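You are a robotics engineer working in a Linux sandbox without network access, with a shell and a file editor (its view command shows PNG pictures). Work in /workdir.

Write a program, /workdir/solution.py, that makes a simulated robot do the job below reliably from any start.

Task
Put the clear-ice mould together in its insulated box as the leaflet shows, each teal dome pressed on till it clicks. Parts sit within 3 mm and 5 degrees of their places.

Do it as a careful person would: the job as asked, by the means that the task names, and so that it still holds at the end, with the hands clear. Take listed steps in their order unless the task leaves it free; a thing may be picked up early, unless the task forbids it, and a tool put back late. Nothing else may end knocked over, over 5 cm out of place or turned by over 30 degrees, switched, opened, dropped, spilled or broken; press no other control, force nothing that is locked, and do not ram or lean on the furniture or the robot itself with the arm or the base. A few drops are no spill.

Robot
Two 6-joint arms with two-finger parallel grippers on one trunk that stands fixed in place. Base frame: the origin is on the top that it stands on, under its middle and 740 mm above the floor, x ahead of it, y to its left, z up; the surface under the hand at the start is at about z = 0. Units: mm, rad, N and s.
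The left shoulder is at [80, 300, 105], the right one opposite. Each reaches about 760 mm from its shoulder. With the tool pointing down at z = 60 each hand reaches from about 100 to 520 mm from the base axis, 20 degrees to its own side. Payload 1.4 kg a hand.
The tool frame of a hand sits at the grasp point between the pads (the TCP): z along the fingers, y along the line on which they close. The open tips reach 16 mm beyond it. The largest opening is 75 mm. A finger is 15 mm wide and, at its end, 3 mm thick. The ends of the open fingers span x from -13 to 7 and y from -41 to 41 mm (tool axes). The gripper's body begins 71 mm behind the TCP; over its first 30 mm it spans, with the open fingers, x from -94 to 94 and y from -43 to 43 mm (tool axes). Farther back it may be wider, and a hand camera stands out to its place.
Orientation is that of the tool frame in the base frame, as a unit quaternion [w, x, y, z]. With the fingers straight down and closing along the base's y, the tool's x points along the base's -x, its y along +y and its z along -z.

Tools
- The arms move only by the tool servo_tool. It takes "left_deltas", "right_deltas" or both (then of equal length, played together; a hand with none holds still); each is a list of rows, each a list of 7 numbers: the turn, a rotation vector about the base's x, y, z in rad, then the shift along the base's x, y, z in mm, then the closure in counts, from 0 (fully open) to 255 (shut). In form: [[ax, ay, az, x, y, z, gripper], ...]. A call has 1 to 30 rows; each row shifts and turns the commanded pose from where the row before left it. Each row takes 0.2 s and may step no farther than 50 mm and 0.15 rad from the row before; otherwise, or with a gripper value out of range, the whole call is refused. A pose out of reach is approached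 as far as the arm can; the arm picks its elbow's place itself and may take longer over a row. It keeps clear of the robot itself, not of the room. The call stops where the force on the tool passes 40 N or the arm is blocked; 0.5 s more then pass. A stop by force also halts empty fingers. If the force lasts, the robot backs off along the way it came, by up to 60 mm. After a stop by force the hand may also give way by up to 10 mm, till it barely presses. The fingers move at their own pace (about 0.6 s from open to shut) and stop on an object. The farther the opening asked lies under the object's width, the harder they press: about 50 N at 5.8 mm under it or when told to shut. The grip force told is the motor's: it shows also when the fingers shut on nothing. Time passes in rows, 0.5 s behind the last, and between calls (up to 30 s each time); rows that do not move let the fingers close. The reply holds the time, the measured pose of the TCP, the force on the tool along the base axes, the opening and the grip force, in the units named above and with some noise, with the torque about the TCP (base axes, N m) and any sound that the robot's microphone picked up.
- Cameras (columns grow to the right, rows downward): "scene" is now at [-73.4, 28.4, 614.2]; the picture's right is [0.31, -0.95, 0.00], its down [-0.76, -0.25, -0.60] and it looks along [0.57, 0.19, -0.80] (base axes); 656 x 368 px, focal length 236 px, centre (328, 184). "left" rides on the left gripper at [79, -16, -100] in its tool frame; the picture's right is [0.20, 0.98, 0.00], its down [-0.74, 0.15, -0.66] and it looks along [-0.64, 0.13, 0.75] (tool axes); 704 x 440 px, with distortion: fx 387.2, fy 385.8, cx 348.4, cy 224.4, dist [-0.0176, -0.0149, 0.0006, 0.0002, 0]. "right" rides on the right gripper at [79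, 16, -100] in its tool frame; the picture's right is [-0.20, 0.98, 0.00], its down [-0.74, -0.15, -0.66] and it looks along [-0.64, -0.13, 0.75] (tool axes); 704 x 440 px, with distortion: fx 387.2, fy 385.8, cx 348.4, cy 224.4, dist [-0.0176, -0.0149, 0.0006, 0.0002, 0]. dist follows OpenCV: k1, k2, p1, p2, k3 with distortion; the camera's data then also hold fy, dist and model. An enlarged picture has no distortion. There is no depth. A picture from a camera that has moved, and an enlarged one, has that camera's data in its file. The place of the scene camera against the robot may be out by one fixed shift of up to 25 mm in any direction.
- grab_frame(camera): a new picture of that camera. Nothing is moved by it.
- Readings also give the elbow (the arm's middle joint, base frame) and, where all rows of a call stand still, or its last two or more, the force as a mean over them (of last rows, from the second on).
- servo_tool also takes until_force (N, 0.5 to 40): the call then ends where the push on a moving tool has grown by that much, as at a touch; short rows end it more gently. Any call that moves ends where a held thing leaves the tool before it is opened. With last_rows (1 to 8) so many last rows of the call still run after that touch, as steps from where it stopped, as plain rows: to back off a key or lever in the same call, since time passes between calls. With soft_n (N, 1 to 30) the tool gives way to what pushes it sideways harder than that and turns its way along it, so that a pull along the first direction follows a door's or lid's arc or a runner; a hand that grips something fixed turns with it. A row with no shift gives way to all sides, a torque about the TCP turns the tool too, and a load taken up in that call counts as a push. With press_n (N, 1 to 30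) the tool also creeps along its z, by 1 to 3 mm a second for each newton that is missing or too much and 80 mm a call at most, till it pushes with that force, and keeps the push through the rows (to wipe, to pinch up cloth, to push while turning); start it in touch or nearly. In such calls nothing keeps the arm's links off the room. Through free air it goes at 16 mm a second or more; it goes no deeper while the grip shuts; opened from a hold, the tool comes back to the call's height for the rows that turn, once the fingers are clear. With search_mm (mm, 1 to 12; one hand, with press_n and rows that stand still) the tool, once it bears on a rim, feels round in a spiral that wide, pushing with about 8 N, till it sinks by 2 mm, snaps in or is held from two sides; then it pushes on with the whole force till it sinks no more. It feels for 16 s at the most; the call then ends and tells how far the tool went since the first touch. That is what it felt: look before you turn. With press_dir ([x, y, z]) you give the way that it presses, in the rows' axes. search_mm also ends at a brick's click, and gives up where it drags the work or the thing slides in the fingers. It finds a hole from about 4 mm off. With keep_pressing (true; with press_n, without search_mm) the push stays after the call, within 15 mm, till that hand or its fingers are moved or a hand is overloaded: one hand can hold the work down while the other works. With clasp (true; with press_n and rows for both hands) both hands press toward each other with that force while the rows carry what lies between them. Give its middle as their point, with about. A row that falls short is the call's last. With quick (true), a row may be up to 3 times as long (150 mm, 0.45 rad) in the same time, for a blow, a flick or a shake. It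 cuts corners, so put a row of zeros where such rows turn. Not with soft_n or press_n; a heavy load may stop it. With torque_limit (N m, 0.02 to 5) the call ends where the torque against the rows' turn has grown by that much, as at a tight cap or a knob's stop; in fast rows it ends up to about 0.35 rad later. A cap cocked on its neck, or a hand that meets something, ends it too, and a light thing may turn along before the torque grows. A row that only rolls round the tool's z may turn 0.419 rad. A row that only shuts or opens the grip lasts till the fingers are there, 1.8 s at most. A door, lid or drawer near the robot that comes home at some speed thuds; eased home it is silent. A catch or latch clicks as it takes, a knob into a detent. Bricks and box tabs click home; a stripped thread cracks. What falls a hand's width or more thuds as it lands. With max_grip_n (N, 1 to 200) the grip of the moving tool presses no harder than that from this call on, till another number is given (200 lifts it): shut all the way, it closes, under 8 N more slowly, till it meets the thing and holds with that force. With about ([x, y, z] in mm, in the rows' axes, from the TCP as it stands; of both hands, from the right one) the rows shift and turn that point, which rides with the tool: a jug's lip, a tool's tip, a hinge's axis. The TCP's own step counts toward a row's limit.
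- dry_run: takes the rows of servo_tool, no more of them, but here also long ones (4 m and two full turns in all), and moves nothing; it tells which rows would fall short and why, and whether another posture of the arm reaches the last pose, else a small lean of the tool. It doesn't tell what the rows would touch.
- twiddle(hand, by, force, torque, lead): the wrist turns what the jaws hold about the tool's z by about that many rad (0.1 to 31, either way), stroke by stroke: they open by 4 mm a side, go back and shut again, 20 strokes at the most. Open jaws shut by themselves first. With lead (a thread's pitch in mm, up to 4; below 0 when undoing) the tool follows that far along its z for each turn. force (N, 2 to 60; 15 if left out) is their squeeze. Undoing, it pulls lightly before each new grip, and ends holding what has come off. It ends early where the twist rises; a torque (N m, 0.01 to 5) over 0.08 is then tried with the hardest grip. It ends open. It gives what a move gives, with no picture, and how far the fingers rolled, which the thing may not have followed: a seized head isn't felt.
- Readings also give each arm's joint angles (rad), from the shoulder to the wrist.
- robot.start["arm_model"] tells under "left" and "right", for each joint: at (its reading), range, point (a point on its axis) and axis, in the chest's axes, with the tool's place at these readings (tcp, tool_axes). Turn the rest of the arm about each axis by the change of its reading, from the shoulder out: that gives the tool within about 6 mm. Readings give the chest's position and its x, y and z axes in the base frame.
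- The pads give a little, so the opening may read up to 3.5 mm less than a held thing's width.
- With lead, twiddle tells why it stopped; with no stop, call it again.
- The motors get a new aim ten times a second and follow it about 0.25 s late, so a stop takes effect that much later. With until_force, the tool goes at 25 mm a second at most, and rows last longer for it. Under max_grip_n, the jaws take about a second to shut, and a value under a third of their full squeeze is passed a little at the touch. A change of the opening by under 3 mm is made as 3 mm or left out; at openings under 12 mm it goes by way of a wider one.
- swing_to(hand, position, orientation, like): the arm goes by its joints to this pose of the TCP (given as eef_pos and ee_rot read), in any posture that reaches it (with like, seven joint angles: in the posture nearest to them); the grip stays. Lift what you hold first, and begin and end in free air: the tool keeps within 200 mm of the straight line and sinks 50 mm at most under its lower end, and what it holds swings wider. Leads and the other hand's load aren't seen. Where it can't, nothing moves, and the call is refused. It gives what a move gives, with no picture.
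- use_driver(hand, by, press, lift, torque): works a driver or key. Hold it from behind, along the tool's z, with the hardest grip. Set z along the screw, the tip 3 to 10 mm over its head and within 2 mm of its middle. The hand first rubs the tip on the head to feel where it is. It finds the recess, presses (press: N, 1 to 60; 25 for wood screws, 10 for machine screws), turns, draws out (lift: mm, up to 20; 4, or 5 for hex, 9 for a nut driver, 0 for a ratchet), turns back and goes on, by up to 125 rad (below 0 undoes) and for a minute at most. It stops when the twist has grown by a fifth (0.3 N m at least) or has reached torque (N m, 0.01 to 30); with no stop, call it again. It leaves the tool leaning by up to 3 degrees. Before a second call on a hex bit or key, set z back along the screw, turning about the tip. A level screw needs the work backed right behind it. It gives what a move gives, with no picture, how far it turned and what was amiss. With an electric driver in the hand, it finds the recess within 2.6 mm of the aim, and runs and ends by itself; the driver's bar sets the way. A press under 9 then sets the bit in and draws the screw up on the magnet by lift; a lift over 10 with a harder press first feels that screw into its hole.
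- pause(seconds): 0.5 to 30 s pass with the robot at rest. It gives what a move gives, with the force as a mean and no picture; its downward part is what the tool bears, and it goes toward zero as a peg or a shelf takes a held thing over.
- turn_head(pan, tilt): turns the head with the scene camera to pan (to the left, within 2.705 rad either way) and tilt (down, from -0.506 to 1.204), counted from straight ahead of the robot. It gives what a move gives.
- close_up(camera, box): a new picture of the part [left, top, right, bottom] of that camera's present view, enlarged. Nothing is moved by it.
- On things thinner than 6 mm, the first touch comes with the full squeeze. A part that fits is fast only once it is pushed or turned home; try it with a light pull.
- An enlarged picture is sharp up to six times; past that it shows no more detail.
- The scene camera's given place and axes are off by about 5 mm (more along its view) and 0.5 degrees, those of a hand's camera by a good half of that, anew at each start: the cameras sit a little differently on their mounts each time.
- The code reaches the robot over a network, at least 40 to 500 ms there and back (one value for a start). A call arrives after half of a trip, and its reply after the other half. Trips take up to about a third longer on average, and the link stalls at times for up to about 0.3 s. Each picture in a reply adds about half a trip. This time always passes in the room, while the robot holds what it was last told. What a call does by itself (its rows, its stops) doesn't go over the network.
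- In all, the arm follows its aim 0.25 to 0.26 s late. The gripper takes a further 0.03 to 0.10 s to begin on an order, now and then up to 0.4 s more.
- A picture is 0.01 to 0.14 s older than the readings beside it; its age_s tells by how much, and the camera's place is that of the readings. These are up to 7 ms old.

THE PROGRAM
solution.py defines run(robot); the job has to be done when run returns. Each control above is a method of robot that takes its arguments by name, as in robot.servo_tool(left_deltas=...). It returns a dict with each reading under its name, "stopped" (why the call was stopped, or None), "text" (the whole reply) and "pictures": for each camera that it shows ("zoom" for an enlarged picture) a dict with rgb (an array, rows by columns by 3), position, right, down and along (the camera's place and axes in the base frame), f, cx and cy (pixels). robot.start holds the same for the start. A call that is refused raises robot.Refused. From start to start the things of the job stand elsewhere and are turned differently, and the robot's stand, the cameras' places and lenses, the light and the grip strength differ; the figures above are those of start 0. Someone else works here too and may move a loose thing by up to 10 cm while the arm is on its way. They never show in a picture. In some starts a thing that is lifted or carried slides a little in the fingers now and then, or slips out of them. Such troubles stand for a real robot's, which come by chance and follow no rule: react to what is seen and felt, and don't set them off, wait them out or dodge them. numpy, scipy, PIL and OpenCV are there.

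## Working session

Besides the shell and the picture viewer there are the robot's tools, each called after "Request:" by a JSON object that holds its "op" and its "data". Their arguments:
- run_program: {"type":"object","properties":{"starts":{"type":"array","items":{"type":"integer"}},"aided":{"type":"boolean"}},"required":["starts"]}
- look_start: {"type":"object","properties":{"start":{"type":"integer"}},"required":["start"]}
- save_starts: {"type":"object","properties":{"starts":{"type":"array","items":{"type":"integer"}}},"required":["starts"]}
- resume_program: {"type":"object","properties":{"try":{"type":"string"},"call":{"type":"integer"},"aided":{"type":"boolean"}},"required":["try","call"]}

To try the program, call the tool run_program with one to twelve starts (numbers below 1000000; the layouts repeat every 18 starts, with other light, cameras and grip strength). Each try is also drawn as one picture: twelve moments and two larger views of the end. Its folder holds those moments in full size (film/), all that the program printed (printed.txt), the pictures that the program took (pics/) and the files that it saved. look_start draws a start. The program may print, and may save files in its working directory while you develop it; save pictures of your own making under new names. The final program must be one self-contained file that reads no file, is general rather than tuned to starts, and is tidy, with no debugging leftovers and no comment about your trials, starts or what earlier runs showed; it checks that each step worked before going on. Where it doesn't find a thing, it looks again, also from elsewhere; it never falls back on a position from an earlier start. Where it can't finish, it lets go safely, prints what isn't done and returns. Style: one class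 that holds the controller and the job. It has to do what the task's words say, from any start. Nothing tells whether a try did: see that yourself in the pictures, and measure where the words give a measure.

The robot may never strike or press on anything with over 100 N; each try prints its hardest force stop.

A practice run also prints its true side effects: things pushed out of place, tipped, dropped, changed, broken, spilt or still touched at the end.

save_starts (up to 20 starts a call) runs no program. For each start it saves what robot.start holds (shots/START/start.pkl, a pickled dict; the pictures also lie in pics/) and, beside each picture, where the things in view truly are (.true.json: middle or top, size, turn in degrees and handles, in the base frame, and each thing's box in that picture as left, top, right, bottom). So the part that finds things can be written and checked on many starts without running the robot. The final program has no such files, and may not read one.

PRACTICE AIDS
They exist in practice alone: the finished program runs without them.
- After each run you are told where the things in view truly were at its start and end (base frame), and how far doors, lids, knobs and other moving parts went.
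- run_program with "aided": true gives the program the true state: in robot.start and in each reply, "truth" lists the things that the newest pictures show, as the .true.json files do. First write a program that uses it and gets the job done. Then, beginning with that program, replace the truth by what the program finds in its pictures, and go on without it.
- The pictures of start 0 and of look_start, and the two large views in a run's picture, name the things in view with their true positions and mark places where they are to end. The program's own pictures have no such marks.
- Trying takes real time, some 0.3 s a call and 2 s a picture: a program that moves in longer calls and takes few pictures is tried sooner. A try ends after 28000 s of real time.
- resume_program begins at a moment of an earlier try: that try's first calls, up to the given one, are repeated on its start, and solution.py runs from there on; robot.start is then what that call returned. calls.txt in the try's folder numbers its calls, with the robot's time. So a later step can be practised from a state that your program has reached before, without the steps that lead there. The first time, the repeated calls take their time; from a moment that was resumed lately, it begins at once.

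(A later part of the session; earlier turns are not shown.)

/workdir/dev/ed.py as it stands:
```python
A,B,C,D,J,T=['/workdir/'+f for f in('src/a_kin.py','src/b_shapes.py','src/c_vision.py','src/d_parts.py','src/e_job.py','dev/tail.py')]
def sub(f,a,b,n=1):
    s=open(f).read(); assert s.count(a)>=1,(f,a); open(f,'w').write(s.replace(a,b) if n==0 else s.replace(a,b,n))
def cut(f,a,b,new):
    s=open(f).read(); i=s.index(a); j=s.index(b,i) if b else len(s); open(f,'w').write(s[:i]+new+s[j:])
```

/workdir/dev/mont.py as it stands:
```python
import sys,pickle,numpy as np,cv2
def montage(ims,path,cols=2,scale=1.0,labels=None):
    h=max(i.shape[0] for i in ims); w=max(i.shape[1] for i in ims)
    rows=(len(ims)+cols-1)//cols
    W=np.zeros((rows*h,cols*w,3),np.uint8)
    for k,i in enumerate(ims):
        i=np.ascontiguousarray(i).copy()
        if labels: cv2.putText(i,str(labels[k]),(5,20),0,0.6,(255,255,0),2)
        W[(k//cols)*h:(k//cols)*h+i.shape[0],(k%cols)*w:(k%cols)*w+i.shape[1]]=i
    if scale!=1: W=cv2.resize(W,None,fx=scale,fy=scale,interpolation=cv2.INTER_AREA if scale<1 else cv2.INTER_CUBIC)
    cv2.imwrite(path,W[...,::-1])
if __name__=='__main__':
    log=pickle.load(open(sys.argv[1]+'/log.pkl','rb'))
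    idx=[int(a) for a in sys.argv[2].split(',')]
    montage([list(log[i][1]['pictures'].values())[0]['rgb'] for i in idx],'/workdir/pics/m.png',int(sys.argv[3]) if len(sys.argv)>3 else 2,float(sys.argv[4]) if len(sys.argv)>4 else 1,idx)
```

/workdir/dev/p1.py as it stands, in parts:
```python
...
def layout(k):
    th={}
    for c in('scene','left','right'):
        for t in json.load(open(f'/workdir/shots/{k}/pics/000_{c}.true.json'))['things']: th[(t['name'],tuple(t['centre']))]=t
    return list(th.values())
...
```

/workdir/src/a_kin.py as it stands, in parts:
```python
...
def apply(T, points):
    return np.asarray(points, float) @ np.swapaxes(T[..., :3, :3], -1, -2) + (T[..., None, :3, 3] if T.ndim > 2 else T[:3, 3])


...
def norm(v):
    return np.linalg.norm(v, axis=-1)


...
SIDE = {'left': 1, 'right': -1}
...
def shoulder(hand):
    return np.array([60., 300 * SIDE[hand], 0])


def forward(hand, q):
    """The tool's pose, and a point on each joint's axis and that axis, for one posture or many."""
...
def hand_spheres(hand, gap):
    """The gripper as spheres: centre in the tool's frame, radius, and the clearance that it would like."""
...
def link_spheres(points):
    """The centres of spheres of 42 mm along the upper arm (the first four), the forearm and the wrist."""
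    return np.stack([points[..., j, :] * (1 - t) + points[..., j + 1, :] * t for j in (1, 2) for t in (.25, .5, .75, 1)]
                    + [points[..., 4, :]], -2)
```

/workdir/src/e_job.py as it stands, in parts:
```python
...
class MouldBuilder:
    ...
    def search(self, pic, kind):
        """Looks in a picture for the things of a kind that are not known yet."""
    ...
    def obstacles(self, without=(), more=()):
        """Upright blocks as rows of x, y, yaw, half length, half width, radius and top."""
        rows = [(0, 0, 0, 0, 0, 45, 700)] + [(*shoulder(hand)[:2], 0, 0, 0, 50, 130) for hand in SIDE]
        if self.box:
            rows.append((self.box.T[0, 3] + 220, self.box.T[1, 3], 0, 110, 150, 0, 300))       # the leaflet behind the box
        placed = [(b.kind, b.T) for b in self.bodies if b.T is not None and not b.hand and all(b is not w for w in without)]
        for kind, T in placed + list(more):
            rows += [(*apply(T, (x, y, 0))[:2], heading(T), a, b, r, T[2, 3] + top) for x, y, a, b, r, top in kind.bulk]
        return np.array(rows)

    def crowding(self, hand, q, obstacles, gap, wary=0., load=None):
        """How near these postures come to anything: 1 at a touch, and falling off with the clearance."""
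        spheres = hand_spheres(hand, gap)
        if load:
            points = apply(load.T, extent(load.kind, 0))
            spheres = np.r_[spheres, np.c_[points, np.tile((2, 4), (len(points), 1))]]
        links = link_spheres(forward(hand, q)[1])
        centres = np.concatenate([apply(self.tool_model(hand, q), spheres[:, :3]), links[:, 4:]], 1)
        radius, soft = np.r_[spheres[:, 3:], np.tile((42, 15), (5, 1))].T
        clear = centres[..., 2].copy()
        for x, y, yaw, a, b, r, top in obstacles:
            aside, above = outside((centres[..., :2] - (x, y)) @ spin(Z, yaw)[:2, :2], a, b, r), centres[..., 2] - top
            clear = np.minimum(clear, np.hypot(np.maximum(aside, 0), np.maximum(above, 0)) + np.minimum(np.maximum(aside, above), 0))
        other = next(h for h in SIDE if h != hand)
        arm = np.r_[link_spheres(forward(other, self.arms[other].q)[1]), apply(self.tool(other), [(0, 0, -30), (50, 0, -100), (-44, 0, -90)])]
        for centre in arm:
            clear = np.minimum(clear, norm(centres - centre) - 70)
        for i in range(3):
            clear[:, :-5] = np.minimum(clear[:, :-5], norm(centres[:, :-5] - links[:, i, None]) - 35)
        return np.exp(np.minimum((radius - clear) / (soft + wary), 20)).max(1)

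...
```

```bash
cd /workdir/dev; cat > s1.py <<'E'
from lib import *
import re
d=pickle.load(open('/workdir/runs/012_start12/dry.pkl','rb'))
rows=[]
for h,q,m,r in d:
    t=r['text']; ok='every row' in t
    mm=re.search(r'short: row ([\d, ]+) \(row (\d+): ([^;]*); short by ([\d.]+)',t)
    only5= ok or (mm and mm[1].strip()=='5')
    T,P,A=forward(h,q); S=hand_spheres(h,75); C=apply(T,S[:,:3]); R=S[:,3]
    L=link_spheres(P)
    C=np.r_[C,L[4:]]; R=np.r_[R,[42]*5]
    def cyl(c,r,top):
        a=norm(C[:,:2]-c)-r; b=C[:,2]-top
        cl=np.hypot(np.maximum(a,0),np.maximum(b,0))+np.minimum(np.maximum(a,b),0)-R
        return cl.min(),cl.argmin()
    own=cyl(shoulder(h)[:2],50,130); mast=cyl((0,0),45,700); oth=cyl(shoulder(h)[:2]*(1,-1),50,130)
    up=min(((norm(C[:-5]-L[i])-35-R[:-5]).min(),(norm(C[:-5]-L[i])-35-R[:-5]).argmin()) for i in range(3))
    rows.append((m,ok,only5,own,mast,oth,up,mm[4] if mm else '',mm[3][-9:] if mm else '',T[:3,3]))
for mode,k in ((0,3),(1,4),(2,5)):
    rr=sorted([r for r in rows if r[0]==mode],key=lambda r:r[k][0])
    print('mode',mode)
    print(' '.join('%s%.0f[%d]'%('' if r[1] else 'X' if r[2] else 'x',r[k][0],r[k][1])+('/u%.0f'%r[6][0] if r[6][0]<25 else '') for r in rr if -25<r[k][0]<70 or not r[1] and r[k][0]>0))
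print(len(hand_spheres('left',75)))
E
python3 s1.py
```

```text
mode 0
X-23[21]/u5 x-23[32] X-22[32] X-20[31]/u19 X-18[18]/u-0 X-18[25]/u16 X-17[29]/u0 X-17[31] X-17[31]/u16 X-16[31]/u22 X-14[31]/u23 x-14[32] X-13[42]/u-19 X-12[30] X-11[25]/u17 X-11[30]/u23 X-9[31] X-9[44] X-9[34]/u10 X-9[32] X-8[30]/u23 X-8[47] X-7[25]/u18 X-6[35] X-6[21]/u10 X-6[50] X-5[42]/u-27 X-4[32] X-4[34] X-4[31] -3[45]/u23 X-3[42]/u-33 X-3[50] X-2[42]/u-16 x-2[30] X-1[30] X-1[30] X1[30] X2[2]/u-2 X3[24]/u10 X3[31]/u2 X3[30] 4[50] X4[35] X4[42]/u-24 X5[31]/u-37 5[44]/u7 X5[34] X6[30]/u-2 7[45] X7[31] X7[24]/u-11 7[44]/u3 X10[32] X11[30] X12[43]/u-21 12[31] 13[31] X13[0]/u-31 X14[42]/u-37 14[42] 14[44]/u16 15[48] 16[30] 17[34] 17[30] 18[47] X18[31] X18[30] 19[31] 19[30] X20[1]/u-23 20[25] 20[44] 22[25] 22[37] 22[42] 23[30] X24[30] 25[45] 27[31] x28[35] 28[30] 29[30] 30[30] 30[42]/u-3 31[35] 31[35] 32[30] 33[30] 33[31] 34[30] 35[45] 35[31] 36[42]/u15 42[31] 42[30] 43[42]/u13 44[47] 44[42] 44[30] 44[44] 45[42]/u24 45[31] 46[30] 46[32] 47[30] 47[47] 48[31] 49[44]/u13 50[30] 50[30] 51[33] 51[42] 52[31] 52[44] x52[42] 53[44] 54[3] 55[30] 55[33] 56[47] 57[30] 57[2] 59[30] 60[42] X60[31] 61[35] 62[31] 63[31] 63[31] 64[30] 64[30] 66[31] 66[43] 69[47] x72[47] x73[32] x79[31]
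mode 1
-23[47] -19[34] -18[31] -16[51] -16[31] -15[33] -13[45] -12[55] -11[55] X-10[35] -10[56] -10[45] -9[56] -9[34] -9[38] -7[30] -7[30] -5[51] -4[42] -3[39] -3[30] -3[35] -3[35] -1[34] -1[45] -0[34] 1[31] 1[31] 2[39] 6[34] 7[38] 9[34] 9[31] 11[45] 12[33] 12[35] 13[55] 16[34] 16[34] 17[33] 17[35] 21[30] 25[31] 31[46] 32[56] 33[34] 33[31] 34[31] 35[33] 37[35] X37[32] 37[38]/u18 40[39] 40[45] 41[44] 44[47] x45[35] 53[30] 54[56] 56[47] 61[30] 61[45] X63[39]/u1 65[30] X66[30] 66[38]
mode 2
X-18[34] X-16[21] -10[42] X-9[12] X-8[35] X-7[35] X-1[34] x6[2] X8[35] X15[34] 20[35] X26[35] X26[34] 31[5] X32[34] X34[39] 37[35] 38[34] X39[28] X39[35] X44[34] X47[28] 48[34] 48[29] 51[38] 52[34] 55[31] 64[30] X67[34] X105[35]
54
```

```bash
cd /workdir/dev; python3 - <<'E'
from ed import *
sub(J,"""        rows = [(0, 0, 0, 0, 0, 45, 700)] + [(*shoulder(hand)[:2], 0, 0, 0, 50, 130) for hand in SIDE]
""","""        rows = [(0, 0, 0, 0, 0, 40, 700)] + [(*shoulder(hand)[:2], 0, 0, 0, 72, 130) for hand in SIDE]
""")
sub(J,"norm(centres - centre) - 70)","norm(centres - centre) - 85)")
E
(python3 p1.py 0 1 2 3 4 5 6 7 8 > /tmp/a.txt &  python3 p1.py 9 10 11 12 13 14 15 16 17 > /tmp/b.txt; wait); cat /tmp/a.txt /tmp/b.txt
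```

```text
[[ -0.47  -0.87   0.17 163.66]
 [ -0.81   0.5    0.3  480.71]
 [ -0.34   0.    -0.94 196.34]
 [  0.     0.     0.     1.  ]]
0 [460  50] l+33b:1.6 l+21a:0.9 | l+33a:0.6 l+30a:0.4 | l+21b:0.9 | r+21a:1.9 l+24a:2.1 l+15a:1.5 | r+27a:2.3 r+30a:4.1 l+42a:3.8 | r+30a:0.5 l+36a:1.4 l+30a:0.6 10
1 [460   0] l+36b:2.2 l+24a:1.0 | l+27a:0.8 l+39a:1.3 | r+24a:0.9 | r+24a:2.0 r+15a:1.6 l+30a:2.3 | r+24a:2.5 r+33a:4.8 r+18a:1.7 | r+33a:0.8 l+33a:1.3 r+27a:0.5 10
2 [460 100] l+30b:1.6 l+18a:0.9 | l+30a:0.4 l+24a:0.5 | l+15b:0.8 | r+27a:2.0 r+33a:2.8 l+24a:2.2 | r+30a:3.4 l+24a:1.9 l+15a:1.6 | r+33a:0.8 l+42a:2.3 l+24a:0.6 11
3 [460 150] l+30a:1.8 l+15a:0.9 | l+27a:0.3 l+24a:0.3 | l+15b:0.9 | r+33a:2.7 l+27a:2.0 l+15a:1.5 | l+21a:1.8 l+36a:2.8 l+12a:1.5 | r+39a:1.4 l+24a:0.6 l+24a:0.5 11
4 [460 150] l+30a:1.8 l+21a:1.0 | l+30a:0.8 l+27a:0.3 | l+12b:0.9 | r+30a:2.5 r+42a:3.7 l+30a:2.2 | r+42a:5.8 l+21a:1.8 l+15a:1.5 | l+27a:0.6 l+24a:0.5 l+21a:0.8 11
5 [460   0] l+36b:2.2 l+24a:1.0 | l+27a:0.8 l+39a:1.3 | l+24b:0.9 | r+24a:2.0 r+18a:1.9 r+33a:2.4 | r+24a:2.4 r+33a:4.7 r+18a:1.7 | l+33a:0.8 l+27a:0.5 r+27a:0.5 10
6 [460   0] l+36b:2.2 l+24a:1.0 | l+27a:0.8 l+39a:1.3 | r+18a:2.4 | r+24a:1.9 r-18a:3.8 r+33a:2.4 | r+24a:2.5 l+18a:1.7 r+18a:1.7 | r+30a:0.8 l+27a:0.5 r+27a:0.5 10
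7 [410 150] l+18a:1.1 l+9c:1.0 | X(196,359>110) l+21a:0.3 | l+0b:0.9 | r+27a:2.1 l+15a:1.8 l+12a:1.4 | r+24a:2.8 l+27a:1.9 l+18a:1.6 | r+33a:1.0 l+33a:1.2 l+30a:0.7 12
8 [460 100] l+30b:1.6 l+18a:0.9 | l+30b:1.2 l+27a:0.4 | l+18b:0.9 | r+27a:2.1 l+30a:2.5 l+15a:1.6 | r+30a:3.7 l+21a:1.8 l+42a:3.5 | r+33a:0.8 l+30a:0.9 l+24a:0.4 10
9 [410 150] l+18a:1.0 l+12a:0.9 | l+24a:0.3 l+21a:0.3 | l+6b:0.7 | r+24a:2.0 l+27a:2.1 l+12a:1.5 | r+24a:2.8 l+30a:2.1 l-9a:1.7 | l+45a:2.4 l+24a:0.4 l-30a:1.5 12
10 [460 100] l+30b:1.6 l+18a:0.9 | l+30a:0.4 l+27a:0.3 | l+15b:0.9 | r+24a:2.0 r+33a:2.7 l+24a:1.9 | r+33a:3.7 l+21a:1.7 l+30a:2.2 | r+33a:0.7 l+27a:0.5 l+24a:0.4 10
11 [460  50] l+33b:1.7 l+21a:0.9 | l+33a:0.7 l+27a:0.4 | l+21b:0.9 | r+21a:1.9 l+21a:1.8 l+15a:1.5 | r+21a:1.8 r+30a:4.1 l+39a:3.2 | l+42a:2.3 l+33a:1.1 l+24a:0.5 11
12 [410 400] l+27a:1.4 l+24a:1.2 | l+27a:0.6 l+24a:0.3 | l+6a:0.8 | l+30a:2.4 l+9a:1.3 l+6a:1.4 | l+12a:1.5 l-21a:2.2 l+9a:1.4 | l+24a:0.7 l+21a:0.4 l+21a:0.4 11
13 [460 100] l+30b:1.6 l+18a:0.9 | l+30a:0.4 l+27a:0.3 | l+15b:0.8 | r+24a:2.0 l+33a:2.7 l+12a:1.4 | r+24a:3.0 r+36a:5.5 l+24a:1.8 | r+33a:0.8 l+30a:0.8 l+24a:0.7 11
14 [460  50] l+33b:1.7 l+21a:0.9 | l+33a:0.6 l+30a:0.4 | l+18b:1.2 | r+21a:1.8 r+30a:2.2 l+21a:1.8 | r+21a:1.9 r+30a:3.9 l+33a:2.5 | r+30a:0.5 l+27a:0.5 l+24a:0.4 11
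15 [460 100] l+30b:1.6 l+18a:0.9 | l+27a:0.8 l+27a:0.3 | l+15b:0.8 | r+27a:2.1 r+33a:2.7 l+21a:2.1 | r+24a:3.0 r+39a:5.9 l+39a:3.1 | r+33a:0.8 l+27a:0.5 l+24a:0.4 11
16 [460 100] l+30b:1.6 l+18a:0.9 | l+30a:0.5 l+27a:0.4 | l+15b:0.8 | r+24a:2.1 r+36a:2.9 l+15a:1.6 | r+24a:3.0 l+36a:2.9 l+27a:2.0 | r+33a:0.8 l+30a:0.8 l+24a:0.4 11
17 [460 150] l+30a:1.8 l+15a:0.9 | l+27a:0.4 l+24a:0.3 | l-6a:1.4 | r+33a:2.9 l+21a:2.0 l+15a:1.5 | r+30a:4.4 l+30a:2.1 l+36a:2.8 | l+27a:0.6 l+24a:0.5 l+24a:0.4 11
```

```bash
cd /workdir; for r in 011_start0 011_start3 011_start9 011_start12; do echo $r; awk '/SURVEY/{exit} / scene /' runs/$r/log.txt | sed -E 's/.*scene (.*) +(OK|FAIL) share ([0-9.]+) hits ([0-9]+) u2 ([0-9.]+).*/\1 \2 \3 \4 u\5;/' | sed 's/ baffle//; s/  */ /g' | tr '\n' ' '; echo; done
```

```text
011_start0
box OK 0.89 327 u0.6; short OK 0.91 119 u0.4; short OK 0.91 115 u0.2; long OK 0.65 154 u3.2; long OK 0.97 232 u9.5; deck OK 1.00 463 u2.5; cup OK 0.85 190 u1.8; cup OK 0.86 192 u2.0; cup OK 0.88 196 u1.4; dome OK 0.87 109 u0.5; dome OK 0.90 103 u0.5; dome OK 0.92 115 u0.6; vent OK 0.96 68 u0.1; vent OK 1.00 85 u0.3; vent OK 0.96 74 u0.1; 
011_start3
box OK 0.92 299 u0.9; short OK 0.89 114 u1.2; short OK 0.89 116 u6.4; long OK 0.64 150 u2.6; long OK 0.97 226 u11.5; deck OK 1.00 464 u2.0; cup OK 0.82 188 u1.4; cup OK 0.81 187 u3.5; cup OK 0.85 194 u1.7; dome OK 0.89 113 u0.9; dome OK 0.87 111 u0.6; dome OK 0.87 99 u0.9; vent OK 0.99 83 u0.2; vent OK 0.94 66 u0.1; vent OK 0.84 59 u0.1; 
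011_start9
box OK 0.85 268 u1.1; short OK 0.88 113 u0.4; short OK 0.89 102 u9.3; long FAIL 0.61 140 u3.6; long OK 0.97 225 u0.0; long FAIL 0.13 27 u1.5; long OK 0.97 224 u0.0; deck OK 0.97 465 u0.7; cup OK 0.83 192 u4.3; cup OK 0.85 195 u1.5; cup OK 0.86 195 u1.9; dome OK 0.89 109 u0.8; dome OK 0.88 109 u0.6; dome OK 0.82 98 u0.7; vent OK 0.99 74 u0.1; vent OK 0.97 73 u0.0; vent OK 0.67 44 u0.0; 
011_start12
box OK 0.86 238 u0.3; short FAIL 0.23 21 u0.4; short FAIL 0.20 24 u0.2; [18 29] o008 scene short FAIL None  [19 29] o009 scene short FAIL None  [20 29] o010 scene short FAIL None  [21 29] o011 scene short FAIL None  short FAIL 0.26 37 u6.4; short FAIL 0.31 44 u6.1; long FAIL 0.38 43 u7.9; long OK 0.96 48 u6.1; long FAIL 0.14 27 u5.5; long FAIL 0.13 4 u2.9; [56 85] o026 scene long FAIL None  [57 85] o027 scene long FAIL None  [58 85] o028 scene long FAIL None  [59 85] o029 scene long FAIL None  long FAIL 0.02 2 u0.7; long FAIL 0.01 1 u0.1; long FAIL 0.01 1 u0.0; long FAIL 0.21 21 u13.0; deck OK 0.73 306 u3.2; cup OK 0.84 187 u0.9; cup OK 0.83 191 u1.6; [90 133] o043 scene cup FAIL None  dome OK 0.88 117 u0.7; dome OK 0.92 109 u0.2; dome OK 0.79 92 u0.6; vent OK 0.98 81 u0.1; vent OK 0.88 60 u0.0; vent OK 0.95 75 u0.0; 
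```

```bash
cd /workdir/dev; python3 - <<'E'
import cv2,os
from mont import montage
ims=[cv2.imread('/workdir/shots/7/pics/000_scene.png')[...,::-1],cv2.imread('/workdir/shots/12/pics/000_scene.png')[...,::-1],cv2.imread('/workdir/runs/011_start12/p001.png')[...,::-1],cv2.imread('/workdir/shots/7/pics/000_left.png')[...,::-1]]
os.remove('/workdir/pics/m.png')
montage(ims,'/workdir/pics/m.png',2,1,['7','12','a','7l'])
E
python3 - <<'E'
from p1 import *
for k in (7,12):
    print([(t['name'][:9],t['centre'][:2],t.get('yaw')) for t in layout(k) if 'baffle' in t['name']])
E
```

```text
[('long baff', [260.0, 432.0], -179.0), ('short baf', [196.0, 359.0], -179.0), ('long baff', [261.0, 396.0], -179.0), ('short baf', [328.0, 362.0], -179.0)]
[('long baff', [366.0, 675.0], -170.0), ('short baf', [314.0, 593.0], -170.0), ('long baff', [372.0, 640.0], -170.0), ('short baf', [444.0, 616.0], -170.0)]
```

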